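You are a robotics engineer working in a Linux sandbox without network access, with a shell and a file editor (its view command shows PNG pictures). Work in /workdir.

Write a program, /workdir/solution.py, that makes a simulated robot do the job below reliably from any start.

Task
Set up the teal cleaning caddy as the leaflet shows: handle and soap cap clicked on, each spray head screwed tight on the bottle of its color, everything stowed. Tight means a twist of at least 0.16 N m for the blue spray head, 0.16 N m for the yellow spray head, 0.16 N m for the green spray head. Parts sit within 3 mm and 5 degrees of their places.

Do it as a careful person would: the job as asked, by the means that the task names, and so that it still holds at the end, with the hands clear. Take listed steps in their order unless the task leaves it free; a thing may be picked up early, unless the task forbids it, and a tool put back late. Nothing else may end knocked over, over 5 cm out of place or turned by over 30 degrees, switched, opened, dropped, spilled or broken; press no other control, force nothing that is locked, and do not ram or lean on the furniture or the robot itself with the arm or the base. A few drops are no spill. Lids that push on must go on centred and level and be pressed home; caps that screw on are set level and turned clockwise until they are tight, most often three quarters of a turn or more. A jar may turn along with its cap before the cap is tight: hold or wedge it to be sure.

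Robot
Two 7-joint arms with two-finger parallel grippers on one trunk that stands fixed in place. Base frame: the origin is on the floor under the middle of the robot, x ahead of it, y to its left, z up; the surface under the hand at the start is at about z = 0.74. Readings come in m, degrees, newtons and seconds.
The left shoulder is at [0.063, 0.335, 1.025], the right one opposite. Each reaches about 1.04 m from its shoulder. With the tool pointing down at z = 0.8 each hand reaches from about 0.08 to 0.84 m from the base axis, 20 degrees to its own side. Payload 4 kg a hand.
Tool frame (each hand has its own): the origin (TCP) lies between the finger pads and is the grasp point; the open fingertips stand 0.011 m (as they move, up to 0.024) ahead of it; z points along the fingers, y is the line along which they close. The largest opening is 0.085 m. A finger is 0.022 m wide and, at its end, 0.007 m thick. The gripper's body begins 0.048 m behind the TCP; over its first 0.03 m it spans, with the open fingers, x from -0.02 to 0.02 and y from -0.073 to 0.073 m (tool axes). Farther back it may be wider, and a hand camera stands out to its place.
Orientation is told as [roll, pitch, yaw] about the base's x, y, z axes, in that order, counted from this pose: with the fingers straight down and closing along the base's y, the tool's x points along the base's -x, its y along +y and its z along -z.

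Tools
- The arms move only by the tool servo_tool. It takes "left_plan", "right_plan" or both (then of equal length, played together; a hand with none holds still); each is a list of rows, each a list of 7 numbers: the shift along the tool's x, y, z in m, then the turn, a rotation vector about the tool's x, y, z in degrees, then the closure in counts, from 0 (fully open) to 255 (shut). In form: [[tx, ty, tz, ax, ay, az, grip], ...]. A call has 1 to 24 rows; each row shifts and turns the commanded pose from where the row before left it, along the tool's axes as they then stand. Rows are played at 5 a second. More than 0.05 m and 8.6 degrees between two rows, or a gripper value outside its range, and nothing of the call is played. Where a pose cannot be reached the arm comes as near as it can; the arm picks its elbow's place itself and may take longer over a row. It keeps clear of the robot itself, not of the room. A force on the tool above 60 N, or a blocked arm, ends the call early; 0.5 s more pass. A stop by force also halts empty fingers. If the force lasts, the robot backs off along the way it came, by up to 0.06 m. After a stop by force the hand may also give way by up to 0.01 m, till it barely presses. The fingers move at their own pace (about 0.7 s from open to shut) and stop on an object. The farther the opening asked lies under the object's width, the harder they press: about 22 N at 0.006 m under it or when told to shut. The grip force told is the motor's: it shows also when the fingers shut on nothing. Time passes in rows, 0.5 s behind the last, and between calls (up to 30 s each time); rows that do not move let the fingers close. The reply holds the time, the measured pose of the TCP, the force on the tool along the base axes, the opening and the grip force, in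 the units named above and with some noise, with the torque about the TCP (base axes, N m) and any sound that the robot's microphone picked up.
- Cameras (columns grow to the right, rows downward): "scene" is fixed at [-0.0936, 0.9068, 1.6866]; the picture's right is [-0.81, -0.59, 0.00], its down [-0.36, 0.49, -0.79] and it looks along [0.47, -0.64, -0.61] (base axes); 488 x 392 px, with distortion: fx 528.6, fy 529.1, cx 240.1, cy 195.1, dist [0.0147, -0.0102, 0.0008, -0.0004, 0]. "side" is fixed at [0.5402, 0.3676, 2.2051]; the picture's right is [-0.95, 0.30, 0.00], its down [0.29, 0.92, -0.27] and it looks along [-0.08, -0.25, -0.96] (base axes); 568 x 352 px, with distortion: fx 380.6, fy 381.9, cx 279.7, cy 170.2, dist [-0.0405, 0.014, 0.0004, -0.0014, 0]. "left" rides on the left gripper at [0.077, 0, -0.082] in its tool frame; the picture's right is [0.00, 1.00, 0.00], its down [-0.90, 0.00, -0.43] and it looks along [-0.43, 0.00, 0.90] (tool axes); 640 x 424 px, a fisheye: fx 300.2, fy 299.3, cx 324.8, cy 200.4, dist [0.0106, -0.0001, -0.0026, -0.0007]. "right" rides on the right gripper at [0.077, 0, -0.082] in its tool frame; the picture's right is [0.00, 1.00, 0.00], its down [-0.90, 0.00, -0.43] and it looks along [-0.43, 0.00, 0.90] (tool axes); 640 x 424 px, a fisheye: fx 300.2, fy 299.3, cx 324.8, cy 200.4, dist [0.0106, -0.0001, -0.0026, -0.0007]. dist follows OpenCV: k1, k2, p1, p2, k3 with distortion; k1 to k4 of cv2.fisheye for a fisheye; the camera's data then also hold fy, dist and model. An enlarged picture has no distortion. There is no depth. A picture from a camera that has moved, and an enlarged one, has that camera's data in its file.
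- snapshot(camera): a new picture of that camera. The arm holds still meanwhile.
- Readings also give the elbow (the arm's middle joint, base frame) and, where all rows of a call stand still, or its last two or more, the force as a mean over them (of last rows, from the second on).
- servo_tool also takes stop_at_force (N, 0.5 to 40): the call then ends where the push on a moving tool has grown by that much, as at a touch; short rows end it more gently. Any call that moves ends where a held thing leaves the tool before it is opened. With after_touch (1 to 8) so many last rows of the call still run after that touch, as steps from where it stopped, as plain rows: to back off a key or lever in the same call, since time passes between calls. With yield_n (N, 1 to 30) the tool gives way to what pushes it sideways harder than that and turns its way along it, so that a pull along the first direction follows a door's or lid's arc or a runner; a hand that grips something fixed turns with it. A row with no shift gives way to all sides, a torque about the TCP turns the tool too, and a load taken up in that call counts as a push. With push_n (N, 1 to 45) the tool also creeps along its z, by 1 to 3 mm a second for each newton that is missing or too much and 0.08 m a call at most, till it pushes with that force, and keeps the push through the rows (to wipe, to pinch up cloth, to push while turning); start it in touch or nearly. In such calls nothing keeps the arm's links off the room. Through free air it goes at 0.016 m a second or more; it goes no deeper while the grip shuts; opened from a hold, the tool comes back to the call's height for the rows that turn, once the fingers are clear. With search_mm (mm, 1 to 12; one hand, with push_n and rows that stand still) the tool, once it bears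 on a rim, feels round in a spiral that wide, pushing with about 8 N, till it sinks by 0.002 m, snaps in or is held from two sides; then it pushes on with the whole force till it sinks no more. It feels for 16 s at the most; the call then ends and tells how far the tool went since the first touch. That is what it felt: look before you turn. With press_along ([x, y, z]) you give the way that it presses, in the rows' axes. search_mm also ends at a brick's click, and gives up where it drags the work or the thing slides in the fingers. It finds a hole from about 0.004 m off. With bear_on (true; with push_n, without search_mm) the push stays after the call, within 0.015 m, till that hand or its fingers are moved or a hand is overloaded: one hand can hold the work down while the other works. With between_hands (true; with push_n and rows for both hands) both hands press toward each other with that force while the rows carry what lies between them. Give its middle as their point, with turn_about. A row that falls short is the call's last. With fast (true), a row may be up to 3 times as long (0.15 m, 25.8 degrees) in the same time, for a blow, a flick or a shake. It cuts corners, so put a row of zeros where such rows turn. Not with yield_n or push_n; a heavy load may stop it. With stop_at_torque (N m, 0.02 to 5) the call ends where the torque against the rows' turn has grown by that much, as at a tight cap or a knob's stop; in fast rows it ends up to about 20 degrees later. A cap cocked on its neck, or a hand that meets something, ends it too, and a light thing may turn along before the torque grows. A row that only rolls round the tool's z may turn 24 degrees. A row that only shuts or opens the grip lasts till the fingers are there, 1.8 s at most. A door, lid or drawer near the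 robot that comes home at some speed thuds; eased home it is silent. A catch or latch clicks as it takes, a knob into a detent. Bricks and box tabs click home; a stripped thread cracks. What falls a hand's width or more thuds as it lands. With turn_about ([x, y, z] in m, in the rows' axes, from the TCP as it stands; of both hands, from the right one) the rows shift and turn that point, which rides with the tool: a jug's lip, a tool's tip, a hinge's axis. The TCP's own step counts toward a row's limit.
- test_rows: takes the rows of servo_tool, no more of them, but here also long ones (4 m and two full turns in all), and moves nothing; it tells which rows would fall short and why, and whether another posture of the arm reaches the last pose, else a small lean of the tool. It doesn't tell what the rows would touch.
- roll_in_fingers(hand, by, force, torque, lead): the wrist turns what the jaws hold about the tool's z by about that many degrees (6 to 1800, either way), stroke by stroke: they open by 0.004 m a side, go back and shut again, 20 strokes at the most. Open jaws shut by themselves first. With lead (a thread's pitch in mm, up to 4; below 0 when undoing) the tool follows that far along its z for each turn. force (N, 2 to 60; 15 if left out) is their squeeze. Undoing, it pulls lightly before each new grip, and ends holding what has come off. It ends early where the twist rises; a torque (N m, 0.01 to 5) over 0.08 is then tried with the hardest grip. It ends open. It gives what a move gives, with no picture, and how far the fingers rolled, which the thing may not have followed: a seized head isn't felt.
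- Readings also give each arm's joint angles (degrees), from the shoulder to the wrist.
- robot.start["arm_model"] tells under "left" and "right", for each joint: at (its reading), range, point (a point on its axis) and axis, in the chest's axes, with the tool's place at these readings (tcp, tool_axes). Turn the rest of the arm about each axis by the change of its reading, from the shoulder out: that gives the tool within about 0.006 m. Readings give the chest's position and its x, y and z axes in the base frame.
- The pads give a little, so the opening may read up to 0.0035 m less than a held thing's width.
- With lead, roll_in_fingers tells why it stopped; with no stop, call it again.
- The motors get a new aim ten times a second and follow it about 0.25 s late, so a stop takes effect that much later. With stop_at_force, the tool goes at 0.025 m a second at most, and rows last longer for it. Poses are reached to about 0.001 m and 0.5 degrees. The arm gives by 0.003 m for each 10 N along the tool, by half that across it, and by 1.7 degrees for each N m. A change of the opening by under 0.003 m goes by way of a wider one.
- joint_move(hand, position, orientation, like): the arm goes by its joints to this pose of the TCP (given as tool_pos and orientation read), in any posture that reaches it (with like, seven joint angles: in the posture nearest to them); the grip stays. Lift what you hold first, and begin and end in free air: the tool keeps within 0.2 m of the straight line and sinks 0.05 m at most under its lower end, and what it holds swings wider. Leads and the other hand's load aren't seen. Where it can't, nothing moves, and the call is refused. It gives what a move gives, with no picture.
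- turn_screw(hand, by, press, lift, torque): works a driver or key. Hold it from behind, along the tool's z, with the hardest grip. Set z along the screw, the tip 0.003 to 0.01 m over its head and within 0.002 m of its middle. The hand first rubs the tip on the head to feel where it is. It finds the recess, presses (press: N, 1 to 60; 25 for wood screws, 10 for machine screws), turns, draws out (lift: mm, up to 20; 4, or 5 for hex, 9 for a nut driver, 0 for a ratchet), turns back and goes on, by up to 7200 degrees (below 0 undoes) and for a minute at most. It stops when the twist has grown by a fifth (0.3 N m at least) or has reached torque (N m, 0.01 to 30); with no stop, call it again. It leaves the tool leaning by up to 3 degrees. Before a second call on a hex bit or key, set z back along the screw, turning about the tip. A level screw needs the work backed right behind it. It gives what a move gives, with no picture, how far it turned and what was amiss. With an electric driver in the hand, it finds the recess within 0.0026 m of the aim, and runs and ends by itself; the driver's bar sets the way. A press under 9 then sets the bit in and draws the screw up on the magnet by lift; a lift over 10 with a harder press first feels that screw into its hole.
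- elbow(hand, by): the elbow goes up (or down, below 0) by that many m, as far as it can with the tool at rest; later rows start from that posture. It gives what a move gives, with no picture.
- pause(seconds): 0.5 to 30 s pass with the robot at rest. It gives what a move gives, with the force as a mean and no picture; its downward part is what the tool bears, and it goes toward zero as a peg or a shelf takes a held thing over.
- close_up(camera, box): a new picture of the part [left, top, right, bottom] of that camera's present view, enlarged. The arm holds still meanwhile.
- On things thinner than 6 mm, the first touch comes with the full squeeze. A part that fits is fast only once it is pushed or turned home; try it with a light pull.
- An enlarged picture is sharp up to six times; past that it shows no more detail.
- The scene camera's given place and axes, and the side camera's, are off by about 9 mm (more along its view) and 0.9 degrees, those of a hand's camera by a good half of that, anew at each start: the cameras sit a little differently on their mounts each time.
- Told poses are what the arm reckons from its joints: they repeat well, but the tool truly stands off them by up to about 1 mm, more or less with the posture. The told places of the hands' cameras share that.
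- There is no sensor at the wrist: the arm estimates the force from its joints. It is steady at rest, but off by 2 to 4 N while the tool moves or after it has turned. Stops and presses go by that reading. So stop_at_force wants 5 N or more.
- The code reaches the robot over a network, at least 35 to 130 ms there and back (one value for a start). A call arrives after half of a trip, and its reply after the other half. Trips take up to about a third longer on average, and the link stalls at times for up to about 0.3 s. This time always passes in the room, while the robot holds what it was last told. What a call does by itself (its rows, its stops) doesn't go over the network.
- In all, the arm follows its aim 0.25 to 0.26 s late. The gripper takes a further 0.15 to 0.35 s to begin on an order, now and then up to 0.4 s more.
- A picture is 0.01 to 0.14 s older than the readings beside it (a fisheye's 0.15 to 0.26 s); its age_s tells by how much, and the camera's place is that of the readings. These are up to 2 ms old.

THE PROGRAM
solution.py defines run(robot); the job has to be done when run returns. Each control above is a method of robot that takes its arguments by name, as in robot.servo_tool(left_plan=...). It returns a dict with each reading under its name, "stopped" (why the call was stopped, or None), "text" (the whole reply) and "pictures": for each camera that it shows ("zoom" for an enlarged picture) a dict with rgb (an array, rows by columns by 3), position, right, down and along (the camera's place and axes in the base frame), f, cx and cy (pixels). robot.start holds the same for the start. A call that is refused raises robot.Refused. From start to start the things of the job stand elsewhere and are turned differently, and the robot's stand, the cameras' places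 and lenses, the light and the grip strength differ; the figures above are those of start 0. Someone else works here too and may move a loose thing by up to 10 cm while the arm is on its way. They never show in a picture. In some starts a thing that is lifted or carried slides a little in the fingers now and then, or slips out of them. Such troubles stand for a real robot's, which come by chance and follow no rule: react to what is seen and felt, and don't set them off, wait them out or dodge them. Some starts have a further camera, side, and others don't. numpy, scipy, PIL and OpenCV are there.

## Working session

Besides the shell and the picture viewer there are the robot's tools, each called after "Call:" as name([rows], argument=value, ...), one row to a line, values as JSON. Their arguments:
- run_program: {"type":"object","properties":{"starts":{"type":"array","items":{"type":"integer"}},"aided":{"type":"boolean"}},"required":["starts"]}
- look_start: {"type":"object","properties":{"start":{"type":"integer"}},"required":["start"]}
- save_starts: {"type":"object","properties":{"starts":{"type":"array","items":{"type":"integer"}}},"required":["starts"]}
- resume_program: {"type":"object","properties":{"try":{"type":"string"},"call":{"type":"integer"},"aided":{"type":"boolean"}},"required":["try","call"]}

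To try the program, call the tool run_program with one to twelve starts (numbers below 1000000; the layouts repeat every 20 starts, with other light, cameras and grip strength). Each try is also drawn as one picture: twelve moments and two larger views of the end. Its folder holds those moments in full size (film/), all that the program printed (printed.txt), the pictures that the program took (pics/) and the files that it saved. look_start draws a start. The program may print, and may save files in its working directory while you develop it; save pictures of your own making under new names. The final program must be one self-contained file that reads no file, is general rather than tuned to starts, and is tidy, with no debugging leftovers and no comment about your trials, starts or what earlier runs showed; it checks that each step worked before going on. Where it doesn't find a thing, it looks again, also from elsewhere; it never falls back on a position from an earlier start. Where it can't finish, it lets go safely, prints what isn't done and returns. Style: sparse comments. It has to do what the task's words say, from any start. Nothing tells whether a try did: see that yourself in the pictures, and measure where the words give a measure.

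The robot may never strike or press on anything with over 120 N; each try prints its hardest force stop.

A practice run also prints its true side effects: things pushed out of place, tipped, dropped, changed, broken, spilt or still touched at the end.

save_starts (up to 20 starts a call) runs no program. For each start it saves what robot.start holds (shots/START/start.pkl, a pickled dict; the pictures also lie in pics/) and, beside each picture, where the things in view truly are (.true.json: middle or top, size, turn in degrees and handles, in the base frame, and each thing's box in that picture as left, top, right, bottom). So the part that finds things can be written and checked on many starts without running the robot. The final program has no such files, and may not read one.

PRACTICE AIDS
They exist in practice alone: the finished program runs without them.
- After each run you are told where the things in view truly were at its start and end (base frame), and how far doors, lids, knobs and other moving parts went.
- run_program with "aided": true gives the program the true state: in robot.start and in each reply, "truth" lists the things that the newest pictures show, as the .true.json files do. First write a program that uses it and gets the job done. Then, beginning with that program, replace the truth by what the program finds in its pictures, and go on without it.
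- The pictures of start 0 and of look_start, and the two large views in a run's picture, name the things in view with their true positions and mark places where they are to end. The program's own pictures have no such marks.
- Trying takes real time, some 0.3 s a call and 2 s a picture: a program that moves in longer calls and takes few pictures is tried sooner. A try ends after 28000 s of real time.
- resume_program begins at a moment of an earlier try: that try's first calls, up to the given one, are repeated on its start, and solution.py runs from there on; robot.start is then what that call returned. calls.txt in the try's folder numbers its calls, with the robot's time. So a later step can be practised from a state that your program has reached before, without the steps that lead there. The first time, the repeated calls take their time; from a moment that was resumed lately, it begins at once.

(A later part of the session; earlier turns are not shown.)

```bash
cd /workdir; cat src/f_job.py | head -260
```

```text
# ---------------------------------------------------------------- the job

STATIONS = ((0.38, 0.38, 1.13, 130, 0), (0.62, 0.2, 1.13, 130, 12), (0.6, 0.3, 1.12, 20, 0))
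PECKS = [spin(way) @ frame((far, 0, 0)) @ spin(-way) for far, ways in ((0.0018, (0, 180, 60, 240, 120, 300)), (0.0035, (0, 180)))
         for way in ways]
LIGHT_PUSH, FIRM_PUSH, TWIST = 10, 40, 0.18
MOST_TRIES = 7


class Missing(Trouble):
    """A thing has to be sought anew."""

    def __init__(self, thing):
        super().__init__(f"the {thing.name} isn't where it was")
        self.thing = thing


class Job:
    def __init__(self, robot):
        self.robot, self.scene = robot, None
        self.hands = [Hand(robot, name) for name in ("left", "right")]
        self.busy, self.faint, self.hemmed, self.checked = None, set(), set(), False
        self.unvetted = list(PARTS[PARTS.index("dryer box"):])

    # ---- getting about

    def partner(self, hand):
        return self.hands[hand is self.hands[0]]

    def obstacles(self, hand):
        return self.scene.obstacles(hand.load) + [self.partner(hand).body]

    def travel(self, hand, goal):
        hand.follow(plan_route(hand, hand.within_reach(goal), self.obstacles(hand)))

    def park(self, hand):
        goal = hand.station(0.42, 0.52 if hand.side > 0 else max(self.scene.area[2] + 0.07, -0.52), 1.15, 0)
        self.travel(hand, goal)
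        if abs(hand.joints[2]) > 30:
            hand.swing(goal)
        if hand is self.busy:
            self.busy = None

    def call_on(self, hand):
        if self.busy and (self.busy is not hand or abs(hand.joints[2]) > 60):
            self.park(self.busy)
        self.busy = hand

    # ---- looking

    def look(self, hand):
        return self.scene.bound(hand.look())

    def survey(self):
        views = []
        for hand in self.hands:
            own, way = [View(self.robot.start["pictures"][hand.name], hand)], np.copysign(1, hand.roll)
            for x, y, z, roll, pitch in STATIONS:
                hand.swing(hand.station(x, hand.side * y, z, way * roll, pitch))
                own.append(hand.look())
            find_mount(own)
            views += own
        scene = self.scene = Scene(views)
        caddy = scene.things["caddy"]
        for hand in self.hands:
            hand.swing(hand.station(0.42, 0.45 * hand.side, 1.15, 0))
        for name in SEARCH_ORDER:
            if not scene.seek(name, scene.area, views):
                views += self.look_all_over()
                scene.seek(name, scene.area, views, anyhow=True)
            if name == "caddy" and name not in scene.lost:
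                adjust(views, {caddy: resting(caddy)}, [], (3, 2, 2), self.hands)
                scene.seek(name, around(caddy.place, 0.015), views)
            if name == "green head":
                scene.add_racks()

    def look_around(self, spot, count):
        """Views of a spot on the table from different sides, taken by a hand that is free."""
        target, things, taken, views = np.r_[spot[:2], TABLE + 0.04], self.scene.obstacles(), [], []
        marker = Thing("soap cap", frame(target))
        screens = [thing for thing in things if thing.name != "caddy"]

        def further(choice):
            free = room(choice[1], FULL_OPENING, things, (0,), 0.05)
            return crowding(free - 0.038) + 2 * hidden(choice[1], marker, marker.pose, screens), choice

        for _ in range(count):
            options = []
            for hand, away, bearing in itertools.product(self.hands, (0.16, 0.26, 0.4, 0.55), range(0, 360, 15)):
                tool = facing(target, away, 1.14, bearing)
                alike = sum(max(0, 1 - abs(wrap(bearing - other)) / 80) for other in taken)
                cost = strain(hand, tool, 0) + 3 * away + 4 * alike + 0.7 * (hand is not self.busy) + 4 * bool(hand.load)
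                options.append((cost, (hand, tool, bearing)))
            _, choice = cheapest(options, further)
            if not choice:
                raise Trouble("no way to get a look")
            hand, tool, bearing = choice
            self.call_on(hand)
            self.travel(hand, tool)
            taken.append(bearing)
            views.append(self.look(hand))
        return views

    def look_all_over(self):
        return [view for y in (-0.38, 0, 0.38) for view in self.look_around(np.array([0.55, y]), 2)]

    def find(self, thing):
        """Seeks a thing that isn't where it was, and all else that has moved: nearby first, then all over."""
        scene, spot, given_up = self.scene, thing.middle, self.scene.lost - {thing.name}
        scene.lost.add(thing.name)
        views = self.look_around(spot, 3)
        scene.review(views, [hand.load for hand in self.hands])
        for area in (around(spot, 0.22), scene.area):
            sought = [scene.things[name] for name in SEARCH_ORDER if name in scene.lost - given_up]
            if sought and area is scene.area:
                views += self.look_all_over()
            for other in sought:
                if scene.seek(other.name, area, views, anyhow=True) and other.tilt > 1:
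                    scene.seek(other.name, around(other.middle, 0.1), self.look_around(other.middle, 4), anyhow=True)

    def confirm(self, thing, view):
        """Measures a thing, and makes sure that it is about where it was thought to be."""
        before, least = thing.middle, THERE.get(thing.name, 0.3) * (0.6 if thing.name in self.faint else 1)
        score, count = self.scene.measure(thing, [view], least)
        if score < least and count > 30:
            raise Missing(thing)
        if norm(thing.middle - before) > 0.008:
            raise Trouble(f"the {thing.name} has moved")

    def inspect(self, hand):
        """Shows the load to the other hand's camera, and measures how it sits in the fingers."""
        watcher, load = self.partner(hand), hand.load
        upright = frame((0.48, 0.05 * hand.side, 0.96 - load.shape.corners[:, 2].min()))
        tools = [pose @ spin(turn) @ hand.grasp for turn in range(0, 360, 5) for pose in (upright, raised(upright, -0.03))]
        tools.append(hand.station(0.48, 0.05 * hand.side, 1.12, 30))
        self.call_on(hand)
        self.travel(hand, min(tools, key=lambda tool: strain(hand, tool, 0) - 8 * abs(tool[1, 1]) + 12 * (tool is tools[-1])))
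        self.travel(watcher, facing(load.middle, 0.32, load.middle[2] + 0.1, 90 * hand.side))
        hand.held, across, fingers = self.look(hand), watcher.look(), hand.body
        self.park(watcher)
        self.check_load(hand)
        adjust([across], {fingers: (hand.pose, (0.0015,) * 3 + (0.01,) * 3)}, [load], (4, 2, 2))
        across.tool = hand.pose @ inv(fingers.pose) @ across.tool
        pose, score = fit_held(load, hand.pads, [hand.held, across], [hand.body])
        if score > 0.25:
            load.pose, hand.grasp = pose, inv(pose) @ hand.pose
        return score

    def check_load(self, hand, view=None):
        if hand.lost_load():
            raise Trouble(f"the {hand.load.name} slipped out")
        if view and slide_of(hand.load, hand.held, view, self.scene.others(hand.load)) > hand.leeway:
            hand.leeway *= 1.5
            raise Trouble(f"the {hand.load.name} has slid")

    # ---- taking and putting

    def take(self, thing, plan):
        if not plan:
            self.hemmed.add(thing.name)
            raise Trouble(f"the {thing.name} is hemmed in")
        hand, grasp, back = plan.hand, inv(thing.pose) @ plan.tool, hover_over(thing, plan.tool)
        self.call_on(hand)
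        hand.closure = closure_for(plan.opening)
        self.travel(hand, backed(plan.tool, back))
        self.confirm(thing, self.look(hand))
        hand.play([hand.within_reach(backed(thing.pose @ grasp, back))])
        if hand.feel(thing.pose @ grasp, 10):
            self.hemmed.add(thing.name)
            raise Missing(thing)
        hand.follow([thing.pose @ grasp])
        self.confirm(thing, self.look(hand))
        if gap(thing.pose @ grasp, hand.aim)[0] > 0.0015:
            hand.move(thing.pose @ grasp)
        hand.pinch(plan.width, 12) if thing.name == "dryer box" else hand.jaws(0)
        if abs(hand.width - plan.width) > 0.004:
            raise Missing(thing)
        off = carry(inv(hand.pose), (thing.pose @ grasp)[:3, 3]) * (1, 0, 1)
        hand.load, hand.grasp, self.checked = thing, plan.grasp @ frame(-off), False
        thing.pose = hand.pose @ inv(hand.grasp)
        self.scene.seats.pop(thing.name, None)
        self.scene.racked.pop(thing.name, None)
        return hand

    def pick_up(self, thing, goals):
        """Takes a thing so that it can go to one of the goals, or else so that it can be set down better."""
        scene, others = self.scene, self.scene.obstacles(thing)
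        lift = max(0.02, lift_for(carry(thing.pose, thing.shape.skin), others) + 0.008)
        _, plan = plan_move(self.hands, thing, goals, place_of(thing.name).entry, lift, others)
        hand = self.take(thing, plan or plan_move(self.hands, thing, scene.clearings(thing), HOVER, lift, others)[1])
        hand.held, hand.leeway = self.look(hand), 0.0012
        hand.move(raised(hand.aim, lift))
        return hand

    def goal_for(self, hand, goals, entry):
        options = reachings(hand, hand.grasp, goals, entry)
        return best_goal(options, hand.load, hand.grasp, hand.width, self.scene.obstacles(hand.load))[1]

    def let_go(self, hand):
        thing, hand.load, hand.grasp = hand.load, None, DOWN
        hand.jaws(hand.width + 0.007)
        hand.move(hand.within_reach(backed(hand.aim, hover_over(thing, hand.aim))))

    def release(self, hand, host, seat):
        """Lets go of the load, which sits on the host, and looks whether it stays there."""
        thing, scene = hand.load, self.scene
        scene.seat(thing, host, seat)
        self.let_go(hand)
        view = self.look(hand)
        scene.measure(scene.things["caddy"], [view])
        for bottle in scene.riders(scene.things["caddy"]):
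            if kind(bottle.name) == "bottle" and bottle is not thing and not scene.riders(bottle):
                scene.measure(bottle, [view], 0.45)
        score, count = scene.measure(thing, [view])
        if count > 40 and score < 0.25:
            raise Missing(thing)

    def set_aside(self, hand):
        thing, goal = hand.load, self.goal_for(hand, self.scene.clearings(hand.load), HOVER)
        if goal is None:
            raise Trouble(f"no room to set the {thing.name} down")
        self.call_on(hand)
        self.travel(hand, raised(goal @ hand.grasp, HOVER))
        self.lower(hand)
        self.find(thing)

    def lower(self, hand):
        """Lowers the load until it touches, and leaves it there."""
        hand.feel(raised(hand.aim, TABLE - 0.008 - carry(hand.load.pose, hand.load.shape.corners)[:, 2].min()))
        hand.play([hand.pose])
        self.let_go(hand)

    def put(self, hand, host, seat, entry):
        thing, scene, screws = hand.load, self.scene, kind(hand.load.name) == "head"
        over, near = ((0.006, 0, entry + 0.012), UP * 0.016) if screws else (UP * (entry + HOVER), UP * (entry + 0.006))
        inside = 0.0065 if screws else min(0.015, entry - 0.0025)

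        def tool_at(stop):
            return host.pose @ seat @ frame(stop) @ hand.grasp

        def aim_at(stop):
            view = self.look(hand)
            self.confirm(scene.things["caddy"], view)
            if host.name != "caddy":
                scene.measure(host, [view])
            self.check_load(hand, view)
            hand.move(hand.within_reach(tool_at(stop)))

        self.call_on(hand)
        self.travel(hand, tool_at(over))
        aim_at(over)
        if hand.feel(tool_at(near)) and gap(hand.pose, tool_at(near))[0] > 0.01 * screws:
            raise Trouble(f"the {thing.name} met something")
        hand.follow([hand.aim])
        aim_at(near)
        for nudge in [np.eye(4), *PECKS]:
            home = host.pose @ seat @ nudge @ hand.grasp
            if nudge[:2, 3].any():
```

```bash
cd /workdir; sed -n 261,500p src/f_job.py
```

```text
                hand.play([raised(pose, hand.height_over(pose) + 0.004) for pose in (hand.pose, hand.pose, home, home, home)])
            hand.feel(raised(home, -0.003))
            if hand.height_over(home) < inside:
                break
        else:
            raise Trouble(f"the {thing.name} didn't go in")
        if thing.name in CLICKING:
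            self.press_home(hand, home)
        hand.play([raised(home, hand.height_over(home))])
        self.release(hand, host, seat if thing.shape.repeat else place_of(thing.name).seat)

    def press_home(self, hand, home):
        for force in (10, 20, 32):
            if "snap" not in hand.sounds:
                hand.press(raised(home, hand.height_over(home)), force)
        if "snap" in hand.sounds:
            self.scene.fast.add(hand.load.name)

    # ---- the steps

    def make_room(self, name):
        """Sets a part aside that would be hemmed in when its turn comes."""
        thing = self.scene.things[name]
        host, later = self.scene.foresee(thing)
        _, plan = plan_move(self.hands, thing, seatings(thing, host), place_of(name).entry, 0.02, later)
        if not plan or room(plan.tool, plan.opening, later) < 0.005:
            self.set_aside(self.pick_up(thing, []))
        self.unvetted.remove(name)

    def unhem(self, name):
        """Carries the caddy a little way from a part that lies against it, and looks at the part anew."""
        scene = self.scene
        thing, caddy, handle = (scene.things[key] for key in (name, "caddy", "handle"))
        self.hemmed.remove(name)
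        shifts = scene.retreats(thing) if "handle" in scene.fast & set(scene.seats) else []
        plan = shifts and plan_move(self.hands, handle, [(0, handle.pose)], 0, 0, scene.obstacles(handle))[1]
        shifts = [frame(shift) for shift in shifts if plan and plan.hand.reaches(frame(shift + 0.01 * UP) @ plan.tool)]
        if shifts:
            seat, hand = scene.seats["handle"][1], self.take(handle, plan)
            start, end = hand.aim, shifts[0] @ hand.aim
            for pose in (raised(start, 0.006), raised(end, 0.006), end):
                hand.move(pose, 0.006)
            scene.shift(caddy, shifts[0] @ caddy.pose)
            self.release(hand, caddy, seat)
        self.find(thing)

    def straighten(self, name):
        """Stands a part up that leans in its well, where it would jam if it were lifted."""
        thing = self.scene.things[name]
        upright = self.scene.righted(thing)
        motion = upright @ inv(thing.pose)
        hand = self.take(thing, plan_move(self.hands, thing, [(0, upright)], 0, 0, self.scene.obstacles(thing))[1])
        hand.move(motion @ hand.aim, 0.004)
        self.lower(hand)
        self.find(thing)

    def fit(self, name):
        scene, place = self.scene, place_of(name)
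        thing, host = scene.things[name], scene.things[place.host]
        hand = next((hand for hand in self.hands if hand.load is thing), None)
        again, found = bool(hand), thing.pose
        hand = hand or self.pick_up(thing, seatings(thing, host))
        twisted = thing.shape.repeat and abs(found[:3, 0] @ thing.pose[:3, 0]) < 0.99
        if again or twisted or lean_of(found) > 5 or name == "handle":
            self.inspect(hand)
        goal = self.goal_for(hand, seatings(thing, host), place.entry)
        if goal is None:
            self.set_aside(hand)
        else:
            self.put(hand, host, inv(host.pose) @ goal, place.entry)

    def click(self, name):
        """Presses a part that sits in its place. One that bears the hardest push without sinking is home."""
        scene, thing = self.scene, self.scene.things[name]
        host, seat = scene.seats[name]
        hand = self.take(thing, plan_move(self.hands, thing, seatings(thing, host), 0, 0, scene.obstacles(thing))[1])
        self.press_home(hand, hand.aim)
        hand.play([hand.pose])
        scene.fast.add(name)
        self.release(hand, host, seat)

    def stroke(self, hand, axis, start, end, force, **options):
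        """Turns the head about the axis, bearing down on it. Tells whether the twist stopped it."""
        turns = np.linspace(start, end, int(abs(end - start) / (15 if options.get("fast") else 3)) + 2)
        sinking = THREAD_PITCH / 360 * (0 < force < FIRM_PUSH)
        poses = [hand.pressing(raised(axis, sinking * (turn - start)) @ spin(turn) @ hand.grasp, force) for turn in turns]
        if gap(hand.aim, poses[0])[0] > 0.001:
            poses = glide(hand.aim, poses[0], stride=0.008) + poses
        stopped = hand.play(poses + poses[-1:], **options)
        self.check_load(hand)
        return "torque" in (stopped or "")

    def tighten(self, name):
        """Works the head like a ratchet: pressed down, the bottle stands; lifted, it turns back with the head.
        The head is tight when it has sunk by the thread's depth and bears the twist."""
        scene, place = self.scene, place_of(name)
        head, bottle = scene.things[name], scene.things[place.host]
        plan, (low, high) = plan_turning(self.hands, head, bottle, scene.obstacles(head))[1] or (None, (0, 0))
        hand, touch = self.take(head, plan), (bottle.pose @ place.seat)[2, 3]
        well = scene.things["caddy"].pose @ place_of(bottle.name).seat
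        outward, last = np.clip(0, low, high), np.clip(0, low, max(low, high - 45))

        def turn(end, force=0, rise=0.0, **options):
            axis = raised(bottle.pose, head.place[2] - bottle.place[2] + rise) @ spin(-90)
            return self.stroke(hand, axis, nozzle_turn(head, bottle), end, force, **options)

        def wind_to(end):
            height = head.place[2]
            scene.shift(bottle, well)
            turn(end, rise=0.004, fast=True)
            head.pose = raised(head.pose, height - head.place[2])

        worth_it = high - low >= 60 or abs(nozzle_turn(head, bottle) - outward) < 10
        turn(high if worth_it else outward, fast=True)
        owed, push, tight = 840, FIRM_PUSH, False
        for _ in range(80 * worth_it):
            depth, now = touch - head.place[2], nozzle_turn(head, bottle)
            if owed <= 0:
                wind_to(min(high, last + 45))
                turn(nozzle_turn(head, bottle), push)
                tight = turn(last, push, stop_at_torque=TWIST) and depth > 0.8 * THREAD_DEPTH
                owed, push = 150, push + 2
                if tight or push > FIRM_PUSH + 8:
                    break
            elif now - low < min(45, (high - low) / 2):
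                wind_to(high)
            else:
                end = max(low, now - max(owed, 30))
                turn(end, LIGHT_PUSH if owed > 400 and depth < THREAD_DEPTH / 2 else push, fast=True)
                owed -= now - end + 1
        if tight:
            scene.fast.add(name)
            turn(last, FIRM_PUSH, fast=True)
            turn(last)
        if abs(nozzle_turn(head, bottle) - outward) > 3:
            wind_to(outward)
        turn(outward)
        self.release(hand, bottle, raised(place.seat, max(head.place[2] - touch, -THREAD_DEPTH)) @ spin(outward - 90))

    def check(self, name):
        """Looks the finished caddy over from all sides."""
        self.scene.review(self.look_around(self.scene.things[name].place, 4), [])
        self.checked = True

    def search_for(self, name):
        self.find(self.scene.things[name])

    def steps_left(self):
        scene = self.scene
        if not scene.seats:
            yield from ((self.make_room, name) for name in self.unvetted if not {"caddy", name} & scene.lost)
        for name in ("caddy", *PARTS):
            if name in scene.lost:
                yield self.search_for, name
            elif name == "caddy":
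                continue
            elif name in self.hemmed:
                yield self.unhem, name
            elif name not in scene.seats:
                held = any(hand.load is scene.things[name] for hand in self.hands)
                yield self.fit if held or scene.righted(scene.things[name]) is None else self.straighten, name
            elif name not in scene.fast and (name in CLICKING or kind(name) == "head"):
                yield self.click if name in CLICKING else self.tighten, name
        if not self.checked:
            yield self.check, "caddy"

    def can_begin(self, step, name):
        if step in (self.make_room, self.search_for, self.check):
            return True
        host = place_of(name).host
        return not {"caddy", host} & self.scene.lost and (host == "caddy" or host in self.scene.seats)

    def recover(self, step, trouble):
        """Gets the hand free, and seeks what has gone missing."""
        hand = self.busy
        if hand:
            hand.aim, thing = hand.pose, hand.load
            if thing and (hand.lost_load() or step not in (self.fit, self.make_room)):
                hand.load, hand.grasp, trouble = None, DOWN, Missing(thing)
            if hand.load:
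                points = np.r_[carry(thing.pose, thing.shape.skin), carry(hand.pose, hand_skin(hand.width))]
                hand.move(hand.within_reach(raised(hand.pose, lift_for(points, self.obstacles(hand), 0.015) + 0.03)))
            else:
                if hand.squeeze > 3:
                    hand.jaws(hand.width + 0.012)
                if room(hand.pose, hand.width, self.obstacles(hand), (0,), 0.06) < 0.06:
                    hand.move(hand.within_reach(backed(hand.pose, 0.06)))
        if isinstance(trouble, Missing):
            thing, before = trouble.thing, trouble.thing.middle
            self.find(thing)
            if norm(thing.middle - before) < 0.003:
                self.faint.add(thing.name)

    def empty_hands(self, but=None):
        for hand in self.hands:
            if hand.load and hand.load.name != but:
                with contextlib.suppress(Trouble):
                    self.set_aside(hand)
                if hand.load:
                    self.lower(hand)

    def work(self):
        """Tries each step a few times. Tells whether any worked."""
        tries, before = collections.Counter(), len(self.scene.seats) + len(self.scene.fast)
        while step := next((s for s in self.steps_left() if tries[s] < MOST_TRIES and self.can_begin(*s)), None):
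            tries[step] += {self.fit: 1, self.search_for: 4, self.unhem: 3}.get(step[0], 2)
            try:
                self.empty_hands(but=step[0] == self.fit and step[1])
                step[0](step[1])
            except Trouble as trouble:
                with contextlib.suppress(Trouble):
                    self.recover(step[0], trouble)
            for hand in self.hands:
                if "pop" in hand.sounds:
                    self.scene.fast -= set(CLICKING)
                hand.sounds = ""
        return len(self.scene.seats) + len(self.scene.fast) > before

    def run(self):
        try:
            self.survey()
            for _ in range(3):  # what was hemmed in may be free once the rest is stowed
                if not self.work():
                    break
            self.empty_hands()
            for hand in self.hands:
                self.park(hand)
        except Trouble as trouble:
            print(f"Stopped: {trouble}.")
        left = [name for _, name in self.steps_left() if name != "caddy"] if self.scene else PARTS
        print(f"Not done: {', '.join(left)}." if left else "The caddy is set up.")


def run(robot):
    Job(robot).run()
```

```bash
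cd /workdir; cat src/c_hand.py src/e_scene.py
```

```text
# ---------------------------------------------------------------- the hands

UPPER_ARM, FOREARM, WRIST = 0.4207, 0.3145, 0.3095
FULL_OPENING, MOST_ROLL = 0.085, 150


class Trouble(Exception):
    """A step didn't work."""


def glide(start, goal, stride=0.04, swing=8):
    """Poses in row-sized steps, along a straight line and the short way round."""
    (lean_a, yaw_a), (lean_b, yaw_b) = lean_and_yaw(start @ DOWN), lean_and_yaw(goal @ DOWN)
    shift, lean, turn = goal[:3, 3] - start[:3, 3], lean_b - lean_a, wrap(yaw_b - yaw_a)
    count = int(max(norm(shift) / stride, np.hypot(turn, norm(lean)) / swing)) + 1
    return [frame(start[:3, 3] + f * shift, lean_a + f * lean) @ spin(yaw_a + f * turn) @ DOWN
            for f in np.arange(1, count + 1) / count]


def closure_for(opening):
    return int(np.clip(round(255 * (1 - opening / FULL_OPENING)), 0, 255))


class Hand:
    """One arm. The grasp is the tool's pose in the frame of the load, if there is one."""

    def __init__(self, robot, name):
        self.robot, self.name, self.side = robot, name, 1 if name == "left" else -1
        joints = robot.start["arm_model"][name]["point"]
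        self.shoulder = np.add(robot.start["chest position"], (*joints[0][:2], joints[1][2]))
        self.mount, self.table = np.eye(4), None
        self.load, self.grasp, self.held, self.leeway = None, DOWN, None, 0
        self.closure, self.sounds = 0, ""
        self.read(robot.start)
        self.aim = self.pose

    def read(self, reply):
        own = {key[len(self.name) + 1:]: value for key, value in reply.items() if key.startswith(self.name)}
        self.pose = frame(own["tool_pos"])
        self.pose[:3, :3] = Rotation.from_euler("xyz", own["orientation"], degrees=True).as_matrix() @ DOWN[:3, :3]
        self.width, self.elbow, self.joints = own["grip_width"], np.array(own["elbow"]), own["joint angles"]
        self.roll, self.squeeze = -self.side * self.joints[6], own["grasp_force"]
        self.sounds += str(reply.get("heard") or "")
        if self.load:
            self.load.pose = self.pose @ inv(self.grasp)

    @property
    def body(self):
        return Thing("hand", self.pose, gripper_shape(round(self.width * 1000)))

    @property
    def pads(self):
        return self.pose @ frame(UP * (finger_reach(self.width) - 0.008))

    def lost_load(self):
        return self.width < 0.003 or self.squeeze < 2

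    def height_over(self, pose):
        return self.pose[2, 3] - pose[2, 3]

    def bearing(self, pose):
        return bearing_of(pose[:3, 3] - self.shoulder)

    def forearm(self, wrist):
        """The forearm's frame at the wrist, with the elbow up: x under it, y level, z along it."""
        length, along = norm(wrist - self.shoulder), unit(wrist - self.shoulder)
        side, lead = unit(np.array([-along[1], along[0], 0])), (length ** 2 + FOREARM ** 2 - UPPER_ARM ** 2) / (2 * length)
        under, slope = np.cross(side, along), np.arccos(np.clip(lead / FOREARM, -1, 1))
        c, s = np.cos(slope), np.sin(slope)
        return np.r_[np.c_[c * under - s * along, side, c * along + s * under, wrist], [[0, 0, 0, 1]]]

    def posture(self, pose):
        """How far the wrist is from the shoulder, and how it is bent, rolled and swivelled."""
        wrist = carry(pose, -WRIST * UP)
        turn = self.forearm(wrist)[:3, :3].T @ pose[:3, :3]
        return norm(wrist - self.shoulder), lean_of(turn), bearing_of(turn[2]), bearing_of(turn[:, 2])

    def slack(self, pose):
        """How far the pose lies within reach, in m, whatever its roll."""
        length, bend, _, swivel = self.posture(pose)
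        wrist = min(113 - bend, bend - 15, 135 - abs(swivel))
        return min(0.726 - length, length - 0.27, wrist / 400, self.side * pose[1, 3] + 0.26)

    def reaches(self, pose):
        return self.slack(pose) >= 0 and abs(self.posture(pose)[2]) <= MOST_ROLL

    def within_reach(self, pose):
        """The pose, leant and then shifted as far as the arm needs."""
        inward = unit((self.shoulder - pose[:3, 3]) * (1, 1, 0))
        for pull, way in itertools.product(np.arange(0, 0.45, 0.005), (1, -1)):
            lean = min(pull, 0.12)
            near = turned(pose, way * np.degrees(lean / WRIST) * np.cross(UP, inward), pose[:3, 3])
            near[:3, 3] += way * (pull - lean) * inward
            if self.slack(near) >= 0:
                return near
        return pose

    def glide_round(self, start, goal):
        """Glides with the wrist going straight and its angles changing evenly, which keeps them in range."""
        a, b = (np.r_[carry(pose, -WRIST * UP), self.posture(pose)[1:]] for pose in (start, goal))
        a[4] = self.roll + wrap(a[4] - self.roll)
        count = int(max(norm(b[:3] - a[:3]) / 0.04, norm(b[3:] - a[3:]) / 7)) + 1
        return [self.forearm(np.array(wrist)) @ spin(swivel) @ frame(turn=(0, bend, 0)) @ spin(180 - roll) @ frame(UP * WRIST)
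                for *wrist, bend, roll, swivel in np.linspace(a, b, count + 1)[1:-1]] + [goal]

    def station(self, x, y, z, roll, pitch=0):
        heading = frame((x, y, z), (0, 0, self.bearing(frame((x, y, z)))))
        return heading @ frame(turn=(0, -pitch, 0)) @ spin(180 + roll) @ DOWN

    def pressing(self, pose, force):
        """The aim at which the springy arm, held up at the pose, presses straight down with that force."""
        push, along, place = -force * UP, pose[:3, 2], pose[:3, 3]
        shift, turn = 0.0002 * (push + (push @ along) * along), 0
        for joint, stiffness in ((self.shoulder, 1600), (self.elbow, 1600), (place - WRIST * along, 500)):
            bend = np.cross(place - joint, push) / stiffness
            shift, turn = shift + np.cross(bend, place - joint), turn + bend
        return frame(shift) @ turned(pose, np.degrees(turn), place)

    def play(self, poses, **options):
        """Takes the aim through the poses. Tells what stopped it, if anything."""
        steps = []
        for last, pose in zip([self.aim, *poses], poses):
            shift, turn = gap(last, pose)
            steps += [pose] if shift < 0.049 and turn < (25 if options.get("fast") else 8.5) else glide(last, pose, swing=6)
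        for i in range(0, len(steps), 24):
            rows = []
            for pose in steps[i:i + 24]:
                step, self.aim = inv(self.aim) @ pose, pose
                rows.append([*map(float, step[:3, 3]), *map(float, turn_of(step)), self.closure])
            reply = self.robot.servo_tool(**{f"{self.name}_plan": rows}, **options)
            self.read(reply)
            if reply["stopped"]:
                self.aim = self.pose
                return reply["stopped"]
        return None

    def follow(self, poses):
        """Moves through free air, and makes sure that the tool gets there."""
        goal = poses[-1]
        for _ in range(3):
            stopped = self.play(poses + [goal] * 2)
            if stopped:
                raise Trouble(stopped)
            shift, turn = gap(self.pose, goal)
            if shift < 0.001 and turn < 0.35:
                return
            self.aim, poses = self.pose, glide(self.pose, goal)
        if shift > 0.003 or turn > 1.5:
            raise Trouble(f"the {self.name} hand fell short by {shift:.3f} m and {turn:.0f} degrees")

    def move(self, goal, stride=0.02):
        self.follow(glide(self.aim, goal, stride=stride))

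    def swing(self, goal):
        """Goes by the joints, into the posture with the elbow up."""
        like = [-self.side * self.bearing(goal), 10, 0, 85, 0, 90, -self.side * self.posture(goal)[2]]
        angles = Rotation.from_matrix((goal @ DOWN)[:3, :3]).as_euler("xyz", degrees=True)
        try:
            self.read(self.robot.joint_move(hand=self.name, position=goal[:3, 3].tolist(), orientation=angles.tolist(),
                                            like=list(map(float, like))))
            self.aim = goal if gap(self.pose, goal)[0] < 0.002 else self.pose
        except self.robot.Refused:
            self.follow(self.glide_round(self.aim, goal))

    def feel(self, goal, force=8):
        """Moves slowly until it touches something. Tells whether it did."""
        return bool(self.play(glide(self.aim, goal, stride=0.005) + [goal], stop_at_force=force))

    def press(self, pose, force):
        aim = self.pressing(pose, force)
        return self.play(glide(self.aim, aim, stride=0.007) + [aim])

    def jaws(self, opening):
        self.closure = closure_for(opening)
        self.play([self.aim] * 3)

    def pinch(self, width, force):
        """Grips a thing that would crush, with about that force."""
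        under = 0.0025
        for _ in range(3):
            self.jaws(width - 0.0007 - under)
            if abs(self.squeeze - force) < 0.25 * force:
                break
            under *= np.clip(force / max(self.squeeze, 1), 0.5, 1.5)

    def look(self):
        return View(self.robot.snapshot(camera=self.name)["pictures"][self.name], self)


# ---------------------------------------------------------------- what is known of the table

PARTS = ("handle", *[f"{c} {part}" for part in ("bottle", "head") for c in COLOURS], "dryer box", "eraser", "soap",
         "soap cap", "bag roll", "brush")
SEARCH_ORDER = ("caddy", "handle", *[f"{c} {part}" for part in ("head", "bottle") for c in COLOURS], "dryer box",
                "soap", "bag roll", "brush", "leaflet", "eraser", "soap cap")
CLICKING = ("handle", "soap cap")
THREAD_PITCH, THREAD_DEPTH = 0.003, 0.006
FOUND, THERE = {"soap cap": 0.45}, {"caddy": 0.42}


def usual_stance(name):
    return frame(UP * (TABLE + {"head": 0.12, "handle": 0.006}.get(kind(name), 0)))


def around(spot, reach):
    return spot[0] - reach, spot[0] + reach, spot[1] - reach, spot[1] + reach


def likeliest(thing):
    """Of the poses that look alike, the one that is likeliest or easiest to handle."""
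    pose, middle = thing.pose, thing.middle
    if thing.name == "eraser" and pose[:3, 2] @ (-0.5, 0, 1) < 0 or thing.name == "soap cap" and thing.tilt > 150:
        pose = pose @ turned(np.eye(4), (180, 0, 0), thing.shape.middle)
    lean, _ = lean_and_yaw(pose)
    if norm(lean) < 3:
        return turned(pose, -lean, middle)
    return pose if thing.shape.repeat else pose @ spin(bearing_of(pose[2]))


class Scene:
    """Seats hold, for each part that is in its place, its host and its pose on that. Parts that have
    clicked or are screwed tight are fast. Of lost things the place isn't known."""

    def __init__(self, views):
        self.table = find_table(views)
        (near, right), (far, left) = self.table.shape.corners[:, :2].min(0), self.table.shape.corners[:, :2].max(0)
        self.area = near, far, right, left
        walls = [block((-500, 1500), (1000 * right - 200, 1000 * right - 80), (0, 2000)),
                 block((1000 * far + 20, 1000 * far + 200), 1500, (0, 2000))]
        self.walls = Thing("walls", np.eye(4), Shape(*[Piece("any", w, True) for w in walls], spacing=0.5))
        self.things = {name: Thing(name, np.eye(4)) for name in SHAPES}
        self.seats, self.racked, self.fast, self.lost = {}, {}, set(), set(SHAPES)
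        for view in views:
            self.bound(view)

    def bound(self, view):
        view.off_table = ~view.covered(self.table)
        return view

    def others(self, *but):
        gone = [thing for name in self.lost for thing in (self.things[name], *self.riders(self.things[name]))]
        return [thing for thing in self.things.values() if thing not in (*but, *gone)]

    def obstacles(self, *but):
        return self.others(*but) + [self.walls]

    def foresee(self, thing):
        """The thing's host and the obstacles, as they will stand when its turn comes."""
        later = {"caddy": self.things["caddy"]}
        for name in PARTS[:PARTS.index(thing.name)]:
            place = place_of(name)
            later[name] = Thing(name, later[place.host].pose @ place.seat @ spin(-90 * (kind(name) == "head")))
        return later[place_of(thing.name).host], [later.get(other.name, other) for other in self.obstacles(thing)]

    def riders(self, host):
        direct = [self.things[name] for name, (on, _) in self.seats.items() if on is host]
        return direct + [rider for thing in direct for rider in self.riders(thing)]

    def seat(self, thing, host, seat):
        self.seats[thing.name] = host, seat
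        self.shift(thing, host.pose @ seat)

    def shift(self, thing, pose):
        """Moves a thing with all that sits on it."""
        for rider in self.riders(thing):
            rider.pose = pose @ inv(thing.pose) @ rider.pose
        thing.pose = pose
        if thing.name in self.seats:
            host = self.seats[thing.name][0]
            self.seats[thing.name] = host, inv(host.pose) @ pose

    def add_racks(self):
        """Places the stand and the holder by the parts that they hold."""
        heads = [thing for thing in self.others() if kind(thing.name) == "head"]
        racks = {"holder": ([self.things["handle"]], raised(self.things["handle"].pose, -0.006))}
        if len(heads) > 1:
            middle, along = np.mean([head.place for head in heads], axis=0), heads[-1].place - heads[0].place
            racks["stand"] = heads, frame((*middle[:2], TABLE), (0, 0, bearing_of(along) + 90))
        for name, (parts, pose) in racks.items():
            self.things[name].pose = pose
            self.lost.discard(name)
            self.racked.update({part.name: (self.things[name], inv(part.pose) @ pose) for part in parts})

    def note(self, thing, pose):
        """Takes in where a thing was found, and whether that is its place."""
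        name = thing.name
        self.lost.discard(name)
        self.seats.pop(name, None)
        self.shift(thing, pose)
        if name in self.racked and thing.tilt < 1 and abs(thing.place[2] - usual_stance(name)[2, 3]) < 0.003:
            rack, beneath = self.racked[name]
            rack.pose = pose @ beneath
        if name in PARTS:
            place, screws = place_of(name), kind(name) == "head"
            off = inv(self.things[place.host].pose @ place.seat) @ pose
            (x, y, height), yaw = off[:3, 3], bearing_of(off[:, 0]) * bool(thing.shape.repeat)
            square = thing.shape.repeat != 180 or abs(off[1, 0]) < 0.12
            if np.hypot(x, y) < 0.005 and -0.01 < height < (0.008 if name in CLICKING else 0.005) and thing.tilt < 6 and square:
                self.seat(thing, self.things[place.host], place.seat @ frame((x, y, height * screws), (0, 0, yaw)))
            if name not in self.seats or height > 0.0025 - THREAD_DEPTH * screws:
                self.fast.discard(name)

    def seek(self, name, area, views, anyhow=False):
        """Seeks a thing that stands as usual; with anyhow, also where it was, in its place, or fallen."""
        thing, finds = self.things[name], []
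        self.lost.add(name)
        others = self.others()

        def try_at(pose, bonus):
            twin = Thing(name, pose)
            beside = others + [Thing(r.name, pose @ inv(thing.pose) @ r.pose) for r in self.riders(thing)]
            adjust(views, {twin: resting(twin)}, beside)
            finds.append((twin, support(twin, views, beside)[0] + bonus))

        if anyhow and thing.tilt < 1:
            try_at(thing.pose, 0.06)
        if anyhow and name in PARTS:
            try_at(self.things[place_of(name).host].pose @ place_of(name).seat, 0.06)
        if max((score for _, score in finds), default=0) < 0.55:
            finds.append(search(name, usual_stance(name), area, views, others))
            if finds[-1][0] and self.riders(thing):
                try_at(finds[-1][0].pose, 0)
            if anyhow and name in PARTS:
                fallen, score = search_fallen(name, area, views, others)
                finds.append((fallen and Thing(name, likeliest(fallen)), score - 0.05))
        found, score = max(finds, key=lambda find: find[1])
        if score >= FOUND.get(name, 0.36):
            self.note(thing, found.pose)
        return name not in self.lost

    def measure(self, thing, views, least=0.4):
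        """Measures a thing where it was last seen. Gives its support, and on how many points."""
        twin, others = Thing(thing.name, thing.pose), self.others(thing)
        adjust(views, {twin: resting(twin)}, others)
        score, count = support(twin, views, others)
        if score >= least:
            self.shift(thing, twin.pose)
        return score, count

    def review(self, views, loads):
        """Measures all that shows. What ought to show and doesn't is lost; what sits badly isn't in place."""
        for thing in self.others(*loads):
            if thing.name == "caddy" or thing.name in PARTS and not self.riders(thing):
                score, count = self.measure(thing, views)
                if count > 100 and score < 0.22:
                    self.lost.add(thing.name)
                elif count > 100 and thing.name in self.seats:
                    twin, others = Thing(thing.name, thing.pose), self.others(thing)
                    adjust(views, {twin: unbound(twin)}, others)
                    if support(twin, views, others)[0] > max(score + 0.12, 0.45):
                        self.note(thing, twin.pose)

    def righted(self, thing):
        """For a part that leans in its well, or sits on one that does: its pose when turned upright there."""
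        host = place_of(thing.name).host
        well = (self.things["caddy"].pose @ place_of(thing.name if host == "caddy" else host).seat)[:3, 3]
        if 5 < thing.tilt < 35:
            hinge = thing.place + thing.pose[:3, 2] * (TABLE + DECK - thing.place[2]) / thing.pose[2, 2]
            if norm((hinge - well)[:2]) < 0.009:
                return turned(thing.pose, -lean_and_yaw(thing.pose)[0], hinge)
        return None

    def retreats(self, thing):
        """The shifts that take the caddy away from a thing close beside it, the best first."""
        caddy, (near, far, right, left) = self.things["caddy"], self.area
        cargo = [caddy, *self.riders(caddy)]
        points = np.concatenate([carry(part.pose, part.shape.skin) for part in cargo])
        points, rest = points + 0.02 * UP * (points[:, 2:] < TABLE + 0.02), self.obstacles(*cargo)

        def apart(shift):
            return min(caddy.shape.distance(carry(inv(caddy.pose), carry(thing.pose, thing.shape.skin) - shift)).min(), 0.06)

        beside = (abs(carry(inv(caddy.pose), thing.middle)) > caddy.shape.corners.max(0))[:2].any()
        shifts, now = [], clearance(points, rest, 0.006)
        for way in range(0, 360, 20) if beside and apart(0) < 0.045 else ():
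            for length in np.arange(0.01, 0.1, 0.01):
                shift = length * spin(way)[:3, 0]
                free, (x, y, _) = clearance(points + shift, rest, 0.02), (points + shift).T
                if free < min(0.006, now + length / 5) or not (near < x.min() < x.max() < far and right < y.min() < y.max() < left):
                    break
                if apart(shift) > apart(0) + 0.012:
                    shifts.append((apart(shift) + free - length / 10, shift))
        return [shift for _, shift in sorted(shifts, key=lambda option: -option[0])]

    def clearings(self, thing):
        """Poses in which a thing may be left on the table, each with a cost: best standing, else lying
        with its top toward the robot, at worst as it is."""
        near, far, right, left = self.area
        others = self.others(thing)
        taken = cKDTree(np.concatenate([carry(other.pose, other.shape.skin)[:, :2] for other in others]))
        topples = 60 * (kind(thing.name) in ("head", "handle"))
        leans = {(0, 0, 0): 2 * topples, (90, 0, 0): 20, (-90, 0, 0): 20, (0, 90, 0): 20 + topples, (0, -90, 0): 20 + topples}
        leans.setdefault(tuple(turn_of(thing.pose)), 150)
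        goals = []
        for side in (-0.3, 0, 0.3):
            spots = np.array(list(itertools.product(np.arange(near + 0.08, far - 0.1, 0.02), side + np.arange(-0.14, 0.15, 0.02))))
            free = np.minimum(taken.query(spots)[0], np.minimum(spots[:, 1] - right, left - spots[:, 1]))
            costs = 25 * np.maximum(thing.shape.radius + 0.05 - free, 0) + 4 * abs(spots[:, 0] - 0.5)
            for lean, yaw in itertools.product(leans, range(0, 360, 20)):
                pose = frame((*spots[costs.argmin()], 0), (0, 0, yaw)) @ frame(turn=lean) @ frame(-thing.shape.middle)
                pose = raised(pose, TABLE - carry(pose, thing.shape.corners)[:, 2].min())
                if clearance(carry(raised(pose, 0.01), thing.shape.skin), others, 0.008) >= 0.008:
                    goals.append((costs.min() + leans[lean] + 3 * pose[0, 2], pose))
        return goals
```

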